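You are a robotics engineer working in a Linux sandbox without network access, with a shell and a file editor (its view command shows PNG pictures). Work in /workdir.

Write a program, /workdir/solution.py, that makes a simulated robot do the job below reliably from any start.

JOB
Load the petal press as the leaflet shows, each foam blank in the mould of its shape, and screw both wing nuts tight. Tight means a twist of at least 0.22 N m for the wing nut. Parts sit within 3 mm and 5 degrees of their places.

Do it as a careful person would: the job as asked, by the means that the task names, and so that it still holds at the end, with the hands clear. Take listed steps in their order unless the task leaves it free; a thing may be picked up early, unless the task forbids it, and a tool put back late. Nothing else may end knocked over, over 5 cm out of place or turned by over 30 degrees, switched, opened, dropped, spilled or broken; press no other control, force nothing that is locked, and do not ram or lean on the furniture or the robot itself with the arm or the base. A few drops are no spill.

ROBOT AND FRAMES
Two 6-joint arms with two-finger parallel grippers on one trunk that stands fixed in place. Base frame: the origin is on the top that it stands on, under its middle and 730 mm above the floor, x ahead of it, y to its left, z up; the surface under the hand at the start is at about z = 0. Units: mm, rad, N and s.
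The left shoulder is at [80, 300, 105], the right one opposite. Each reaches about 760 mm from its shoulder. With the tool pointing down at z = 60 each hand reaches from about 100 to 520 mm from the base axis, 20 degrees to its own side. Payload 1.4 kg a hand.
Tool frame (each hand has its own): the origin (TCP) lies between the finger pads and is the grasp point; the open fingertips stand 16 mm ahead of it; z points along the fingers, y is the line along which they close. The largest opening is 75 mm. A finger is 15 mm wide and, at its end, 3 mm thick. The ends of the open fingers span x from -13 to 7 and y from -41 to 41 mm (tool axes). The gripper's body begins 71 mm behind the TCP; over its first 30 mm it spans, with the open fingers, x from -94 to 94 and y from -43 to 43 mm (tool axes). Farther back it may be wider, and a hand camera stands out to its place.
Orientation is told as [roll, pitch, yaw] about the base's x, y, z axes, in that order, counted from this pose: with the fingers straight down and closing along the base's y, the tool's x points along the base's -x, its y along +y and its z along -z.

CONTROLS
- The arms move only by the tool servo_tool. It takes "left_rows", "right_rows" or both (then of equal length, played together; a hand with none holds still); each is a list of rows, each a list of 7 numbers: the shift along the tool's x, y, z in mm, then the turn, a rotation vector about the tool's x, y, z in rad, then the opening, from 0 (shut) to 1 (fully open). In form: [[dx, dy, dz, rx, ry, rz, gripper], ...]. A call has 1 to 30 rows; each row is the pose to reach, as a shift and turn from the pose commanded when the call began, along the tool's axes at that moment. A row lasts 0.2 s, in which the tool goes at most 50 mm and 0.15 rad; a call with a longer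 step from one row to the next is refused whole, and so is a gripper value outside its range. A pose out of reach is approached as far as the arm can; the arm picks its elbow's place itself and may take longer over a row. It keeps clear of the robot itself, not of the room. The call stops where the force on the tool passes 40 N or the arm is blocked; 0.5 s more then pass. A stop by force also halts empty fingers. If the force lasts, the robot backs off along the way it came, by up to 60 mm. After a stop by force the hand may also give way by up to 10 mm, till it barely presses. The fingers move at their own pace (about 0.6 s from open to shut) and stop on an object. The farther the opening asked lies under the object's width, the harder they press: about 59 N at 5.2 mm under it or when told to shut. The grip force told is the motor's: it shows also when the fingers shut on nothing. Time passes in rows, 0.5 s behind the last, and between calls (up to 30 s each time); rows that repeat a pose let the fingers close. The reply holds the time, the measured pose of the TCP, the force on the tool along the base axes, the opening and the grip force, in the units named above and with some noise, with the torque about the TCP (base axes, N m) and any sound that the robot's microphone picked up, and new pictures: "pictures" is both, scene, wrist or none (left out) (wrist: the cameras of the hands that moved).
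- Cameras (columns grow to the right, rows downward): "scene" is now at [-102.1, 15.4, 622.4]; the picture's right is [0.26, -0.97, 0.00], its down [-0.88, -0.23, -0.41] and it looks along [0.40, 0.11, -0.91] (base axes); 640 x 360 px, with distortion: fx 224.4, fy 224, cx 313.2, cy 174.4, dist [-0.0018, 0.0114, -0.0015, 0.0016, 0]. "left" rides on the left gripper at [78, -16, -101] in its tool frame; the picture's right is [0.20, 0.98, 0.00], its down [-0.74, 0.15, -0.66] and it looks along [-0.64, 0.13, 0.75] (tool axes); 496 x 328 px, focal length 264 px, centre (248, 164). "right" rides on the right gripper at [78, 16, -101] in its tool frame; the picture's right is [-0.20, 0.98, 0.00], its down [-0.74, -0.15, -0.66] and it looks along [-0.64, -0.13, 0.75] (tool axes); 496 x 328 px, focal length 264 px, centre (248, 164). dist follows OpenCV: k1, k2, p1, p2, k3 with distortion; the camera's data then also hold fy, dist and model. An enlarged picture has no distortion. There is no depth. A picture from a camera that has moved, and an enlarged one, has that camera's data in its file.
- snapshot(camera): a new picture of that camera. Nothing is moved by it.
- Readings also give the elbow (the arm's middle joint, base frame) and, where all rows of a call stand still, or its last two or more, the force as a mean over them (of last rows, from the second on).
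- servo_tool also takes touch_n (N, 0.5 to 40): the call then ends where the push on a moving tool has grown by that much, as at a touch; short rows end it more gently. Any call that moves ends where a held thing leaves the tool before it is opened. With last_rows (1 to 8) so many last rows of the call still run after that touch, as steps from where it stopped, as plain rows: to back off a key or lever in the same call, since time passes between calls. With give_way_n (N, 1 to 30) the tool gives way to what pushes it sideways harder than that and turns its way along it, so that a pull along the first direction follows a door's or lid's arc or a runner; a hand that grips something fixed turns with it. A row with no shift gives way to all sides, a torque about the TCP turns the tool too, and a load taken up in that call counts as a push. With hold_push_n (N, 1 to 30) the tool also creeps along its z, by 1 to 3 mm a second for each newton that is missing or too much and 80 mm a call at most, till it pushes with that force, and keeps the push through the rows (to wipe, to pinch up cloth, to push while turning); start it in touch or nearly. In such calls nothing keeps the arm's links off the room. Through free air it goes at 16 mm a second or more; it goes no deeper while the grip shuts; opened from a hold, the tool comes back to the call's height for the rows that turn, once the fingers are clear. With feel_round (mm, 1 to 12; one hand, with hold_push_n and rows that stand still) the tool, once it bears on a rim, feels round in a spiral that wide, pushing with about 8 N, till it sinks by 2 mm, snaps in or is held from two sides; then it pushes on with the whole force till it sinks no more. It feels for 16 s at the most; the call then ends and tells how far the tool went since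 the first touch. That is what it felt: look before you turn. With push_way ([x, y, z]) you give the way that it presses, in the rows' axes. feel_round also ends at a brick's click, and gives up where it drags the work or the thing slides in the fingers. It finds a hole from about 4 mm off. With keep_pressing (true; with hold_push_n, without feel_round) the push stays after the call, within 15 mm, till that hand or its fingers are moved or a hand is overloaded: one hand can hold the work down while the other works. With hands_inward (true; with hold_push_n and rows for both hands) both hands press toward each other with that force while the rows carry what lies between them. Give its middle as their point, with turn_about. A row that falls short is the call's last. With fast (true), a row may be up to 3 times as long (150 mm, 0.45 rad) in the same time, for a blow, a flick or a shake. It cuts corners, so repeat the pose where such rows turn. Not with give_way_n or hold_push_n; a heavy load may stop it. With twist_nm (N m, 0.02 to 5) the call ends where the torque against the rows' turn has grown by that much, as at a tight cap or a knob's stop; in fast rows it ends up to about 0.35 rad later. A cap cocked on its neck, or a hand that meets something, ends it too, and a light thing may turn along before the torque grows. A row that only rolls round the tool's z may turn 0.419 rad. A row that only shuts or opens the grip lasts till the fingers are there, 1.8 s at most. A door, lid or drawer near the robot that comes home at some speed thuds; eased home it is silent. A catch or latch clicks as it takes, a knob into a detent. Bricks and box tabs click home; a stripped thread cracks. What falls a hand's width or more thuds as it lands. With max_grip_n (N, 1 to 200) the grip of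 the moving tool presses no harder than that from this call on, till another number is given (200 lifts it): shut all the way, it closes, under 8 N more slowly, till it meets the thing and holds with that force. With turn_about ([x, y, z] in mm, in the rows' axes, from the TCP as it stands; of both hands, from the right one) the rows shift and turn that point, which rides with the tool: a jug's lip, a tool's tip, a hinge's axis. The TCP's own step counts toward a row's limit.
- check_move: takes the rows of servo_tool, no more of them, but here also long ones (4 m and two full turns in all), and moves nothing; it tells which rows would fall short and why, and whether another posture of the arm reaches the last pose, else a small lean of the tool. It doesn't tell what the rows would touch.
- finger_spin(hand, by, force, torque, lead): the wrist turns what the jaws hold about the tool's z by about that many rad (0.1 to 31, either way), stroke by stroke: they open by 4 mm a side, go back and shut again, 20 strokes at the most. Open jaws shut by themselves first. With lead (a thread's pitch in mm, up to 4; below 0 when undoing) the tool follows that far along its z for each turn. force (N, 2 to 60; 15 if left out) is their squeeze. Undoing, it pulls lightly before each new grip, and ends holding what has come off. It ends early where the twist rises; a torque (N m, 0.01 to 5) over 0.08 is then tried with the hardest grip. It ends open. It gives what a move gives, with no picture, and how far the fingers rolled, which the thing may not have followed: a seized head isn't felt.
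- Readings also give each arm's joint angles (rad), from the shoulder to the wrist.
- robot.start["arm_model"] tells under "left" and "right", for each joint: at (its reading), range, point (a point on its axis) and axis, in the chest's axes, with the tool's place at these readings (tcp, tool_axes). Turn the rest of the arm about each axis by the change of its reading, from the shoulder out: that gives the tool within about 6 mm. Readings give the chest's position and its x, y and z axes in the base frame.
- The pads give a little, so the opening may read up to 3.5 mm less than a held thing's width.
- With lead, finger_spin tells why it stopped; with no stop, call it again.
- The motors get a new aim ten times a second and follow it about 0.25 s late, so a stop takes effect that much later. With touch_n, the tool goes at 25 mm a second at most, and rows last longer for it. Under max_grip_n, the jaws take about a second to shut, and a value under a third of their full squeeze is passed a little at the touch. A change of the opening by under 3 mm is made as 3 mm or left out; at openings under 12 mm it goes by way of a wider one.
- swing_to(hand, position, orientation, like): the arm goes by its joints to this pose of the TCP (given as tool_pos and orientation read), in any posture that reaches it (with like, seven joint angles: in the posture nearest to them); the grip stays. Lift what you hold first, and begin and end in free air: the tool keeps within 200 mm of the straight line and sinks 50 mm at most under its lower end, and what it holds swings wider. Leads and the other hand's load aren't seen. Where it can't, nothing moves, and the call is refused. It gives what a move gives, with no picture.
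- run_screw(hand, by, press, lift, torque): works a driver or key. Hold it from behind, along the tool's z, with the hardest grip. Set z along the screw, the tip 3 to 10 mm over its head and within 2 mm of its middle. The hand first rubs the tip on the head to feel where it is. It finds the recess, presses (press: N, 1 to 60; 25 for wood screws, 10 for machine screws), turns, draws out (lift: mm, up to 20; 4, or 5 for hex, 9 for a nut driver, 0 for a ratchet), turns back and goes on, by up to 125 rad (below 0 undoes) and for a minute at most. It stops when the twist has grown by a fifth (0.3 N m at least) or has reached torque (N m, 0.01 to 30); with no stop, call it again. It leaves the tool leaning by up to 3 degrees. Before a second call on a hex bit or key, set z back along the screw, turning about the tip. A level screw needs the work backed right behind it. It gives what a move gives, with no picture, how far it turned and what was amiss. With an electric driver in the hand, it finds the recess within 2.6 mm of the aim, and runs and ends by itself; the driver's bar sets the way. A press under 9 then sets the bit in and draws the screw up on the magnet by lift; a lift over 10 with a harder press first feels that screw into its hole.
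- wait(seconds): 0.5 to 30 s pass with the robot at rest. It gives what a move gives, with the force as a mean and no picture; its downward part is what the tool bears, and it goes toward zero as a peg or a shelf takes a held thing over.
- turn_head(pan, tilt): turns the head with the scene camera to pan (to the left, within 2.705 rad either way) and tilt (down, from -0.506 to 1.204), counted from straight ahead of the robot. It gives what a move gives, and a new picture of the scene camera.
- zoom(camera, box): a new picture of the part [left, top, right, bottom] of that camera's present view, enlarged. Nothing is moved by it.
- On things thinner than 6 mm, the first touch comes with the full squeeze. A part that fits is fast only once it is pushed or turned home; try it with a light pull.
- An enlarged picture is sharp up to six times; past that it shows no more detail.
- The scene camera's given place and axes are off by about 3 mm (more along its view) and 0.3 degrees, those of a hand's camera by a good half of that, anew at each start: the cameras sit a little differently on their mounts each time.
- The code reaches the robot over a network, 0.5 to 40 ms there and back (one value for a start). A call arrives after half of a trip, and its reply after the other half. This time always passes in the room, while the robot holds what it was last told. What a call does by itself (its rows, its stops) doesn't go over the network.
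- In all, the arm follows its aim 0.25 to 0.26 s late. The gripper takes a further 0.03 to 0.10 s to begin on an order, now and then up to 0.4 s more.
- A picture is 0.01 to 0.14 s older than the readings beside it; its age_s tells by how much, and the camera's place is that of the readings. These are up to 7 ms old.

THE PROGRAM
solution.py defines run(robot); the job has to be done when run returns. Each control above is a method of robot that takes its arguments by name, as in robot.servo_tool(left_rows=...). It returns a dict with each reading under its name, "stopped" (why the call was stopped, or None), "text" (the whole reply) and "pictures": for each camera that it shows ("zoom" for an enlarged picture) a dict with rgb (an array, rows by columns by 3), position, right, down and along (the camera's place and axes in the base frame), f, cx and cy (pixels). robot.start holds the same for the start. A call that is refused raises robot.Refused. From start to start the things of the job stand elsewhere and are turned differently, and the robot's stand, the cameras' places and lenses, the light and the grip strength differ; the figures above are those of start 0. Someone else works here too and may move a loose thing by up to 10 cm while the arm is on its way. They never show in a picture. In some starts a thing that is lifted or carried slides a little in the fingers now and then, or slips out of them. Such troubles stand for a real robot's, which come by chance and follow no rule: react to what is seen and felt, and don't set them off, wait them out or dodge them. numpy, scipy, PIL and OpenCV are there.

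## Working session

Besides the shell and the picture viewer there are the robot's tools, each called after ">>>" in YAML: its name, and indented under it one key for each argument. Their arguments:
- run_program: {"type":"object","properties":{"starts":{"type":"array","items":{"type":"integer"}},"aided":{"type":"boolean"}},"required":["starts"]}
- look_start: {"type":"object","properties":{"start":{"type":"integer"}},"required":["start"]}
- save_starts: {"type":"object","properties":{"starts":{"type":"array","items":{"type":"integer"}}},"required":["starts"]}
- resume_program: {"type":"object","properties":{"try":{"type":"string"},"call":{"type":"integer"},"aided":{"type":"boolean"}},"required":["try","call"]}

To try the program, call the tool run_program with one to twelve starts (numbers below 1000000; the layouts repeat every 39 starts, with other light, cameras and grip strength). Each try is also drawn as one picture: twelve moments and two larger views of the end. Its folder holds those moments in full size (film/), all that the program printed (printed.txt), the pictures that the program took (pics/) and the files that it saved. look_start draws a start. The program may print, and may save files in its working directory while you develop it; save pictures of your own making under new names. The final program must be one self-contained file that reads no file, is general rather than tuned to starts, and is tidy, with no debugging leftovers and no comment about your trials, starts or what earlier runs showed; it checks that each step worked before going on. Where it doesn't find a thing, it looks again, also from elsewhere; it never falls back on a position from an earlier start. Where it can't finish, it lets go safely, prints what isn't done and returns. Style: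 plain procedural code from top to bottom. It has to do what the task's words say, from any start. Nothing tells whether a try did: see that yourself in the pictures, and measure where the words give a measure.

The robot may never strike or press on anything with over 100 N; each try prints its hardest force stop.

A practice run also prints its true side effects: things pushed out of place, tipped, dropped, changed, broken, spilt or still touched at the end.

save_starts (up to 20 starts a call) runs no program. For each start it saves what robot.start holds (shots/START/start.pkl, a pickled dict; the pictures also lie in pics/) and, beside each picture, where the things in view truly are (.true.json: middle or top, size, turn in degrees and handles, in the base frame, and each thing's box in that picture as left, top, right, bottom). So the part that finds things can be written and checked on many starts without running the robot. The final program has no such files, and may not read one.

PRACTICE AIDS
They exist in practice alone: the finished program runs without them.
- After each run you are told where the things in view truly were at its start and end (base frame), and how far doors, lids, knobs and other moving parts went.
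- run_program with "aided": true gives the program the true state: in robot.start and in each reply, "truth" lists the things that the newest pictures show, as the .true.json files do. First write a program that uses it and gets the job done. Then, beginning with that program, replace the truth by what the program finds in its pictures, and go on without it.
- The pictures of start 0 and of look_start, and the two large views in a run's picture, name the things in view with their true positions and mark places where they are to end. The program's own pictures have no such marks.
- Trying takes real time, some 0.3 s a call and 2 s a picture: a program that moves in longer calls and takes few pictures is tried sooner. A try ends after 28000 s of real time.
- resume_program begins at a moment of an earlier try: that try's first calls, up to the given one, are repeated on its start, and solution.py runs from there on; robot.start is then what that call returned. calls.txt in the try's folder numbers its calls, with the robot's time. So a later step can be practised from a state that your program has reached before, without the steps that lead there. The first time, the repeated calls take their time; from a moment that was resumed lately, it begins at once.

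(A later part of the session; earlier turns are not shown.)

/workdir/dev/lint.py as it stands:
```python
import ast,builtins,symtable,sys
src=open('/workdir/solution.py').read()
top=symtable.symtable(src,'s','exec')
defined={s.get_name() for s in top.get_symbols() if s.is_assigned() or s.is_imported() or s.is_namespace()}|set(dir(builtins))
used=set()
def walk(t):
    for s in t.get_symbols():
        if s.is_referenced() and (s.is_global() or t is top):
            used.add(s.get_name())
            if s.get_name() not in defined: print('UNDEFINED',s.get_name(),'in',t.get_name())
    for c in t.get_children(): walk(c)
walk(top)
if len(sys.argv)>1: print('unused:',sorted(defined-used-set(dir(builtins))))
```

View /workdir/pics/a.png

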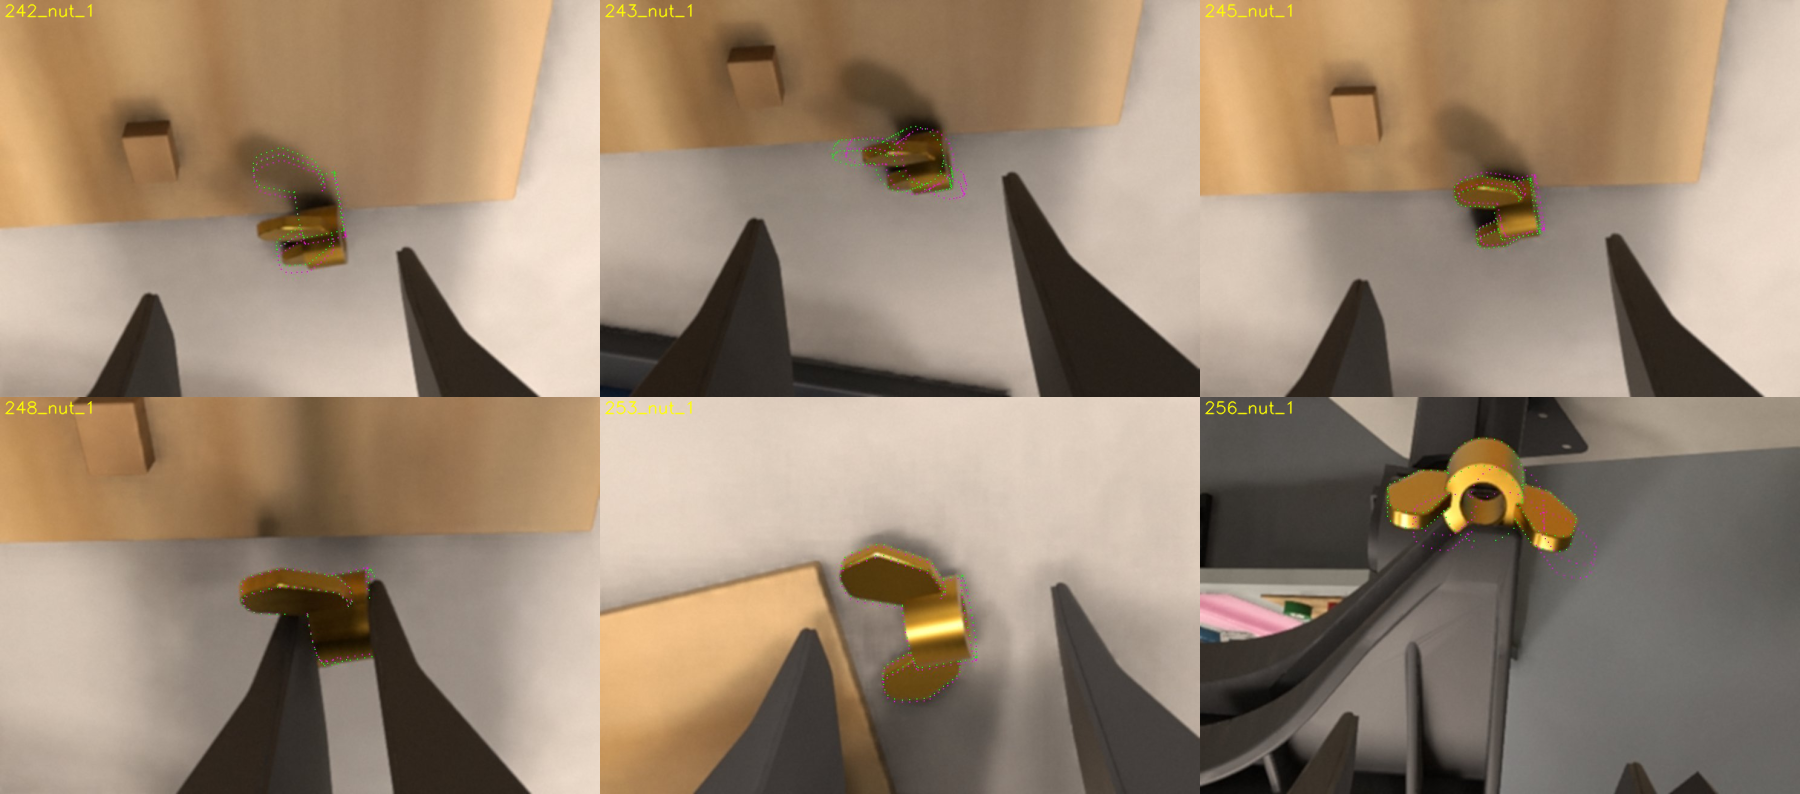

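```bash
cd /workdir && ls && wc -l src/*.py && cat build.sh && ./build.sh && python3 dev/lint.py x; wc solution.py
```

```text
__pycache__
bak
build.sh
dev
mont.py
old
pics
runs
shots
solution.py
src
start0
  159 src/1_geometry.py
  153 src/2_models.py
  158 src/3_filter.py
  221 src/4_vision.py
  289 src/5_motion.py
  229 src/6_survey.py
  412 src/7_handling.py
  285 src/8_job.py
   79 src/9_run.py
 1985 total
#!/bin/bash
# ./build.sh            -> final solution (debug lines stripped)
# ./build.sh dev/x.py   -> development build
cd /workdir
if [ -z "$1" ]; then cat src/[1-9]*.py | grep -v '#D$' > solution.py
else cat src/[1-9]*.py dev/debug.py "$@" > solution.py; fi
python3 dev/lint.py; wc -l solution.py
1948 solution.py
unused: ['run']
 1948 12462 92962 solution.py
```

```bash
cd /workdir && sed -n 1,480p solution.py
```

```text
"""Loads the petal press in the leaflet's order and screws both wing nuts tight.

The head camera surveys the table, and the hand cameras measure each thing before it is taken and each
place before something is put there. Every picture is fitted with a wire model of the thing. One Kalman
filter turns these fits into the poses of the things and the errors of the arms and cameras.

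Units: mm, rad, N. A pose is a 4 x 4 matrix. A thing's frame lies in the middle of its underside, with x
along its length and z up.
"""
from contextlib import suppress
from functools import lru_cache
from itertools import product
from types import SimpleNamespace

import cv2
import numpy as np
from scipy.linalg import block_diag
from scipy.sparse.csgraph import dijkstra
from scipy.spatial import ConvexHull
from scipy.spatial.transform import Rotation

DEG = np.pi / 180
HANDS = ("left", "right")
S = SimpleNamespace()  # all that the program knows of the robot and the table


class Setback(Exception):
    """A step has gone wrong and has to be begun again."""


class Slip(Setback):
    """A thing has left the fingers."""


# ---------------------------------------------------------------- poses and solids

def pose(place=(0, 0, 0), turn=(0, 0, 0)):
    T = np.eye(4)
    T[:3, :3] = cv2.Rodrigues(np.asarray(turn, float))[0]
    T[:3, 3] = place
    return T


def frame(place, *axes):
    T = pose(place)
    T[:3, :3] = np.transpose(axes)
    return T


def shift(x=0, y=0, z=0):
    return pose((x, y, z))


def turn(x=0, y=0, z=0):
    return pose(turn=(x, y, z))


def inv(T):
    return frame(-T[:3, 3] @ T[:3, :3], *T[:3, :3])


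def apply(T, points):
    return np.asarray(points, float) @ T[:3, :3].T + T[:3, 3]


def nudge(T, d):
    """T after a shift and turn d along its own axes."""
    return T @ pose(d[:3], d[3:])


def between(A, B):
    """The shift and turn along A's axes that lead from A to B."""
    D = inv(A) @ B
    return np.r_[D[:3, 3], Rotation.from_matrix(D[:3, :3]).as_rotvec()]


def heading(T):
    return np.arctan2(T[1, 0], T[0, 0])


def norm(v):
    return np.linalg.norm(v, axis=-1)


def oval(a, b, power=1.0, corners=20):
    t = np.arange(corners) * 2 * np.pi / corners
    return np.c_[a * np.cos(t), b * np.sign(np.sin(t)) * np.abs(np.sin(t)) ** power]


def solid(corners, spacing=3.0):
    """A convex body: its planes, and points along its edges with the tangent and the two faces' normals."""
    corners = np.array(list(corners), float)
    hull = ConvexHull(corners)
    edges = []
    for face, (triangle, neighbours) in enumerate(zip(hull.simplices, hull.neighbors)):
        for k, other in enumerate(neighbours):
            n1, n2 = hull.equations[face, :3], hull.equations[other, :3]
            if other > face and n1 @ n2 < 0.9999:
                a, b = corners[np.delete(triangle, k)]
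                count = max(1, round(norm(b - a) / spacing))
                edges += [[*(a + (b - a) * (i + 0.5) / count), *((b - a) / norm(b - a)), *n1, *n2]
                          for i in range(count)]
    return SimpleNamespace(planes=np.unique(hull.equations.round(6), axis=0), edges=np.array(edges), corners=corners,
                           low=corners.min(axis=0)[:, None], high=corners.max(axis=0)[:, None])


def box(xs, ys, zs, spacing=3.0):
    return solid(product(xs, ys, zs), spacing)


def prism(outline, z0, z1, spacing=3.0):
    return solid([(x, y, z) for x, y in outline for z in (z0, z1)], spacing)


def rim(outline, z):
    """Edge points round a hole in a level face."""
    along = np.roll(outline, -1, axis=0) - outline
    tx, ty = (along / norm(along)[:, None]).T
    zero = np.zeros(len(outline))
    return np.c_[outline + along / 2, zero + z, tx, ty, zero, zero, zero, zero + 1, -ty, tx, zero]


def shape(solids, rims=()):
    edges = np.vstack([s.edges for s in solids] + list(rims))
    corners = np.vstack([s.corners for s in solids])
    points = np.vstack([corners, edges[:, :3]])
    return SimpleNamespace(solids=solids, edges=edges, corners=corners, points=points, radius=norm(corners).max(),
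                           probes=points[np.unique(np.round(points / 4), axis=0, return_index=True)[1]])


def outside(body, points):
    """How far each point lies outside a shape, at the least."""
    return np.min([(points @ s.planes[:, :3].T + s.planes[:, 3]).max(axis=1) for s in body.solids], axis=0)


def gap(a, A, b, B):
    """The distance between shape a at pose A and shape b at pose B, 30 mm at the most."""
    D, least = inv(A) @ B, 30.0
    for body, points in ((a, apply(D, b.probes)), (b, apply(inv(D), a.probes))):
        columns = np.ascontiguousarray(points.T)
        for part in body.solids:
            near = columns[:, np.maximum(part.low - columns, columns - part.high).max(axis=0) < least]
            least = (part.planes[:, :3] @ near + part.planes[:, 3:]).max(axis=0).min(initial=least)
    return least


def hidden(body, eye, points, margin):
    """Which points the shape, grown by margin, hides from the eye (all in the shape's frame)."""
    result = np.zeros(len(points), bool)
    for s in body.solids:
        a = s.planes[:, :3] @ eye + s.planes[:, 3] - margin
        b = points @ s.planes[:, :3].T + s.planes[:, 3] - margin
        t = a / np.where(a == b, 1e-9, a - b)
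        enter = np.where((a > 0) & (b <= 0), t, 0).max(axis=1, initial=0)
        leave = np.where((a <= 0) & (b > 0), t, 1).min(axis=1, initial=1)
        result |= ~((a > 0) & (b > 0)).any(axis=1) & (enter < leave)
    return result


# ---------------------------------------------------------------- the kit

LAYERS = (("blue", "leaf"), ("orange", "lily"), ("teal", "tulip"))  # the leaflet's moulds and blanks, bottom up
BLANKS = {"leaf": (44.5, 17.0, 2.0), "lily": (40.5, 19.5, 1.37), "tulip": (32.5, 21.0, 0.95)}
STUD_X, STUD_R, STUD_TOP = 70.0, 4.0, 118.0
BASE_H, PLATE_H, BAR_H, BLANK_H, WASHER_H = 14.0, 12.0, 14.0, 3.0, 2.0
BOARD_H, PEDESTAL_H, HOLLOW = 6.0, 14.0, 3.5
HUB_R, HUB_H, PITCH = 8.25, 11.65, 1.25
THREAD_TOP, NUT_SEAT = 109.3, 102.0  # a nut slides on freely down to the first and is screwed down to the second
WING = ((8, 3.2), (13.8, 4.7), (19.6, 12.8), (18.7, 19.2), (17.5, 20.7), (15.7, 21.4), (12.3, 21.1), (10.9, 20.2), (6.8, 11.2))
TIGHT = 0.22
FLAT = ("blank", "washer")


def plate_shape(width, height, rims=()):
    holes = [rim(oval(4.9, 4.9) + (x, 0), height) for x in (-STUD_X, STUD_X)]
    return shape([box((-85, 85), (-width / 2, width / 2), (0, height))], holes + list(rims))


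@lru_cache(maxsize=None)
def blank_shape(name, width):
    a, _, power = BLANKS[name]
    return shape([prism(oval(a, width / 2, power), 0, BLANK_H)])


def kit_shapes():
    studs = [prism(oval(STUD_R, STUD_R, corners=16) + (x, 0), BASE_H, STUD_TOP) for x in (-STUD_X, STUD_X)]
    wings = [solid([(x, side * r, z) for r, z in WING for x in (-1.65, 1.65)], 1.5) for side in (-1, 1)]
    shapes = {"base": shape([box((-100, 100), (-50, 50), (0, BASE_H))] + studs), "bar": plate_shape(48, BAR_H)}
    for colour, blank in LAYERS:
        a, b, power = BLANKS[blank]
        shapes[colour + " mould"] = plate_shape(56, PLATE_H, [rim(oval(a + 1, b + 1, power), PLATE_H)])
        shapes[colour + " cover"] = plate_shape(56, PLATE_H)
        shapes[blank] = blank_shape(blank, 2 * b)
    for k in "12":
        shapes["washer " + k] = shape([prism(oval(12, 12, corners=36), 0, WASHER_H)], [rim(oval(4.7, 4.7), WASHER_H)])
        shapes["nut " + k] = shape([prism(oval(HUB_R, HUB_R, corners=32), 0, HUB_H, 1.5)] + wings)
    return shapes


SHAPES = kit_shapes()


def grip_width(name):
    return 2 * SHAPES[name].points[:, 1].max()


def on_ends(grasp):
    """Whether a tool pose in a thing's frame closes along its z, as on the hub of a nut that lies on its side."""
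    return abs(grasp[2, 1]) > 0.7


def open_width(name, grasp=np.eye(4)):
    return 46 if on_ends(grasp) else round(min(grip_width(name) + 14, FULL_OPENING))


def kind_of(name):
    return "blank" if name in BLANKS else name.split()[0] if name.startswith(("base", "washer", "nut")) else "plate"


# ---------------------------------------------------------------- the robot

# Joints, the same way round for both arms: base yaw, shoulder, elbow and wrist pitch, wrist yaw, roll.
ARM_FOOT = {"left": np.array([60.0, 300.0, 0.0]), "right": np.array([60.0, -300.0, 0.0])}
SHOULDER_OUT, SHOULDER_UP, UPPER_ARM, WRIST_LINK = 20.1, 104.9, 264.0, 74.0
FOREARM, FOREARM_BEND = np.hypot(245.0, 60.0), np.arctan2(60.0, 245.0)
WRIST_IN_TOOL = np.array([-44.0, 0.0, -166.3])
JOINT_LOW = np.array([-2.55, -1.536, 0.035, -1.536, -1.536, -2.059])
JOINT_HIGH = np.array([2.55, 2.059, 3.054, 1.536, 1.536, 2.059])
FULL_OPENING, FINGERTIP = 75.0, 16.0
FINGER = ((13.4, -5.3, -0.3, 2.5), (-13.15, -30.0, 0.8, 7.2), (-56.0, -61.5, 2.5, 25.1))  # z, rear x, inner, outer y
MOUNT = {hand: shift(77.6, 16.1 * side, -101.2) @ turn(z=0.204 * side) @ turn(y=-0.7163) @ turn(z=np.pi / 2)
         for hand, side in zip(HANDS, (-1, 1))}  # the hand cameras in the tool frames
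HAND_BODY = shape([box((-94, 8), (-48, 48), (-101, -64), 8)])
DOWN = turn(y=np.pi)  # the tool pointing straight down


@lru_cache(maxsize=None)
def finger_shape(opening, spacing=3.0):
    levels = [[(x, opening / 2 + y, z) for x in (rear, 6.5) for y in (inner, outer)] for z, rear, inner, outer in FINGER]
    fingers = shape([solid(np.array(a + b) * (1, side, 1), spacing) for a, b in zip(levels, levels[1:]) for side in (-1, 1)])
    fingers.edges = fingers.edges[(np.abs(fingers.edges[:, 5]) > 0.1) | (fingers.edges[:, 2] > 0)]  # not the seams
    return fingers


@lru_cache(maxsize=None)
def hand_shape(hand, opening):
    """Fingers, body, wrist motor and camera, for keeping clear of things."""
    y = MOUNT[hand][1, 3]
    parts = [box((-94, 8), (-58, 58), (-101, -56), 8), box((-80, -8), (-36, 36), (-205, -101), 12),
             box((58, 96), (y - 19, y + 19), (-122, -82), 8), box((0, 70), (y - 14, y + 14), (-135, -100), 12)]
    return shape(finger_shape(opening, 5.0).solids + parts)


def other_hand(hand):
    return HANDS[hand == "left"]


def nearer_hand(T):
    return min(HANDS, key=lambda hand: norm(T[:3, 3] - ARM_FOOT[hand]))


def arm_points(hand, q):
    """Shoulder, elbow, wrist pitch joint and wrist centre."""
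    out, up = np.array([np.cos(q[0]), np.sin(q[0]), 0]), np.array([0, 0, 1.0])
    points = [ARM_FOOT[hand] + SHOULDER_OUT * out + SHOULDER_UP * up]
    for length, angle in ((UPPER_ARM, q[1]), (FOREARM, q[1] + q[2] - FOREARM_BEND), (WRIST_LINK, q[1] + q[2] + q[3])):
        points.append(points[-1] + length * (np.sin(angle) * out + np.cos(angle) * up))
    return np.array(points)


def arm_shape(hand, q):
    """The arm's pillar and links in the base frame."""
    joints = np.vstack([ARM_FOOT[hand], arm_points(hand, q)])
    ball = np.array([c for c in product((-1, 0, 1), repeat=3) if any(c)])
    ball = ball / norm(ball)[:, None]
    return shape([solid(np.vstack([a + r * ball, b + r * ball]), 40)
                  for a, b, r in zip(joints, joints[1:], (55, 55, 50, 50))])


def forward(hand, q):
    T = turn(z=q[0]) @ turn(y=q[1] + q[2] + q[3]) @ turn(x=-q[4]) @ turn(z=q[5])
    T[:3, 3] = arm_points(hand, q)[-1] - T[:3, :3] @ WRIST_IN_TOOL
    return T


def backward(hand, T):
    """The joint angles for a tool pose; the arm is stretched out where the pose is too far away."""
    wrist = apply(T, WRIST_IN_TOOL) - ARM_FOOT[hand]
    yaw = np.arctan2(wrist[1], wrist[0])
    M = turn(z=-yaw) @ T
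    pitch = np.arctan2(M[0, 2], M[2, 2]) % (2 * np.pi)
    out = np.hypot(*wrist[:2]) - SHOULDER_OUT - WRIST_LINK * np.sin(pitch)
    up = wrist[2] - SHOULDER_UP - WRIST_LINK * np.cos(pitch)
    bend = np.arccos(np.clip((out ** 2 + up ** 2 - UPPER_ARM ** 2 - FOREARM ** 2) / (2 * UPPER_ARM * FOREARM), -1, 1))
    shoulder = np.arctan2(out, up) - np.arctan2(FOREARM * np.sin(bend), UPPER_ARM + FOREARM * np.cos(bend))
    elbow = bend + FOREARM_BEND
    return np.array([yaw, shoulder, elbow, pitch - shoulder - elbow, np.arcsin(np.clip(M[1, 2], -1, 1)),
                     np.arctan2(M[1, 0], M[1, 1])])


def joint_room(q):
    """How far the joints are from their limits, and the arm from being stretched out or over its own foot."""
    out = (arm_points("left", np.r_[0, q[1:]])[-1] - ARM_FOOT["left"])[0]
    return min((q - JOINT_LOW).min(), (JOINT_HIGH - q).min(), q[2] - FOREARM_BEND - 0.35, (out - 50) / 300)


def read_pose(reply, hand):
    T = pose(reply[hand + "_tool_pos"])
    T[:3, :3] = Rotation.from_euler("xyz", reply[hand + "_orientation"]).as_matrix() @ DOWN[:3, :3]
    return T


# ---------------------------------------------------------------- the filter

# A joint's true angle differs from its reading by its zero, by its backlash and sag, and by a rest, its play.
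BACKLASH = np.array([0.15, 0.04, 0.02, 0.045, 0.07, 0.03]) * DEG
SAG = np.array([0.0, 0.27, 0.2, 0.2, 0.13, 0.06]) * DEG
PLAY = np.array([0.09, 0.09, 0.09, 0.13, 0.11, 0.15]) * DEG
HOME = np.array([0, 25, 75, 80, 0, 0]) * DEG  # here the TCP's place is read truly


def spread(x, y, z, roll, pitch, yaw):
    """Standard deviations of a pose, from mm and degrees."""
    return np.array([x, y, z, roll * DEG, pitch * DEG, yaw * DEG])


def reset_state(key, sigma):
    """Starts an estimate anew: zero, with these standard deviations and no ties to the others."""
    if key not in S.slot:
        S.slot[key] = np.arange(len(sigma)) + len(S.x)
        S.x, S.P = np.r_[S.x, np.zeros(len(sigma))], block_diag(S.P, np.eye(len(sigma)))
    k = S.slot[key]
    S.x[k] = S.P[k, :] = S.P[:, k] = 0
    S.P[k, k] = np.square(sigma)


def start_filter():
    S.slot, S.x, S.P, S.things = {}, np.zeros(0), np.zeros((0, 0)), {}
    reset_state("scene", spread(3, 3, 7, 0.35, 0.35, 0.35))
    for hand in HANDS:
        reset_state(hand + " zeros", np.array([0.7, 0.8, 0.8, 3.2, 2.0, 2.5]) * DEG)
        reset_state(hand + " foot", (30, 20, 15))
        reset_state(hand + " sag", np.array([0.01, 0.2, 0.3, 0.15, 0.12, 0.1]) * DEG)
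        reset_state(hand + " backlash", BACKLASH / 2)
        reset_state(hand + " play", PLAY)
        reset_state(hand + " mount", spread(1.5, 1.5, 3, 0.25, 0.25, 0.25))
        insist(lambda x: (tool_at(hand, HOME, x) - forward(hand, HOME))[:3, 3], (2, 1.5, 2), hand)


def joint_errors(hand, q, x):
    """What the true joint angles have beyond the read ones."""
    zeros, sag, backlash, play = (x[S.slot[hand + key]] for key in (" zeros", " sag", " backlash", " play"))
    pitch = q[1] + q[2] + q[3]
    wrist = np.sin(pitch) * np.cos(q[4])
    elbow = np.sin(q[1] + q[2] - FOREARM_BEND) + 0.4 * wrist
    roll = np.sin(pitch) * np.sin(q[5]) - np.cos(pitch) * np.sin(q[4]) * np.cos(q[5])
    load = np.r_[0, 1.3 * np.sin(q[1]) + elbow, elbow, np.tanh([wrist / 0.3, np.cos(pitch) * np.sin(q[4]) / 0.25, roll / 0.5])]
    return zeros + (SAG + sag) * load - (BACKLASH + backlash) * S.arms[hand].slack + play


def tool_at(hand, q, x=None):
    x = S.x if x is None else x
    return pose(x[S.slot[hand + " foot"]]) @ forward(hand, q + joint_errors(hand, q, x))


def tool_pose(hand, x=None):
    return tool_at(hand, S.arms[hand].q, x)


def joints_for(hand, T):
    """The joint readings at which the tool truly stands at T."""
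    q = backward(hand, pose(-S.x[S.slot[hand + " foot"]]) @ T)
    return q - joint_errors(hand, q - joint_errors(hand, q, S.x), S.x)


def holder_pose(holder, x):
    """The pose of what a thing moves with: a hand, the press's base or, as None, the table."""
    return tool_pose(holder, x) if holder in HANDS else thing_pose(holder, x) if holder else np.eye(4)


def held_pose(name, x=None):
    """A thing's pose in the frame of its holder."""
    return nudge(S.things[name].anchor, (S.x if x is None else x)[S.slot[name]])


def thing_pose(name, x=None):
    return holder_pose(S.things[name].holder, x) @ held_pose(name, x)


def shape_of(name):
    """A thing's shape as it is now: fingers squash a foam blank."""
    holder = S.things[name].holder
    if name in BLANKS and holder in HANDS:
        return blank_shape(name, round(2 * max(S.arms[holder].opening, 10)) / 2 + 0.3)
    return SHAPES[name]


def eye_pose(view, x=None):
    x = S.x if x is None else x
    if view.camera == "scene":
        return nudge(view.given, x[S.slot["scene"]])
    return nudge(tool_pose(view.camera, x) @ MOUNT[view.camera], x[S.slot[view.camera + " mount"]])


def jacobian(function, *owners):
    """The derivative of function(x) by the states of these things, hands or the head."""
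    owners = {*owners, *(S.things[name].holder for name in owners if name in S.things)}
    keys = [key for key in S.slot if key in owners or key.split()[0] in owners & set(HANDS)]
    here = function(S.x)
    J = np.zeros((len(here), len(S.x)))
    for i in np.concatenate([S.slot[key] for key in keys]):
        x = S.x.copy()
        x[i] += 1e-5
        J[:, i] = (function(x) - here) / 1e-5
    return J


def pose_jacobian(function, *owners):
    here = function(S.x)
    return jacobian(lambda x: between(here, function(x)), *owners)


def update(J, information, pull, floor=0):
    """A Kalman update by a measurement of J x, given as its information and information times residual."""
    gain = S.P @ J.T @ np.linalg.inv(np.eye(len(J)) + information @ (J @ S.P @ J.T + floor))
    S.x = S.x + gain @ pull
    S.P = S.P - gain @ information @ J @ S.P
    S.P = (S.P + S.P.T) / 2


def insist(residual, sigma, *owners):
    """Tells the filter that residual(x) is zero within sigma."""
    information = np.diag(1 / np.square(sigma))
    update(jacobian(residual, *owners), information, -information @ residual(S.x))


def loosen(key, sigma):
    S.P[S.slot[key], S.slot[key]] += np.square(sigma)


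def set_thing(name, T, sigma, holder=None):
    S.things[name] = SimpleNamespace(anchor=T, holder=holder)
    reset_state(name, sigma)


def attach(name, holder):
    """From now on the thing moves with this holder."""
    def local(x):
        return inv(holder_pose(holder, x)) @ thing_pose(name, x)

    F = np.eye(len(S.x))
    F[S.slot[name]] = pose_jacobian(local, name, holder)
    S.things[name] = SimpleNamespace(anchor=local(S.x), holder=holder)
    S.x[S.slot[name]] = 0
    S.P = F @ S.P @ F.T


def note_joints(hand, q):
    """Takes new joint readings; a joint that has moved has a new play."""
    arm = S.arms[hand]
    kept = np.exp(-np.abs(q - arm.q) / 0.08)
    k = S.slot[hand + " play"]
    S.x[k] *= kept
    S.P[k, :] *= kept[:, None]
    S.P[:, k] *= kept
    loosen(hand + " play", PLAY * np.sqrt(1 - kept ** 2))
    arm.slack = np.clip(arm.slack + (q - arm.q) / (0.15 * DEG), -1, 1)
    arm.q = q


# ---------------------------------------------------------------- fitting models to pictures

NO_FIT = SimpleNamespace(quality=0.0, merit=-np.inf)


def as_view(camera, picture):
    given = frame(picture["position"], picture["right"], picture["down"], picture["along"])
    given[:3, :3] = Rotation.from_matrix(given[:3, :3]).as_matrix()
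    return SimpleNamespace(camera=camera, given=given, rgb=picture["rgb"], f=picture["f"], blurred={},
                           centre=np.array([picture["cx"], picture["cy"]]), size=np.array(picture["rgb"].shape[1::-1]))
```

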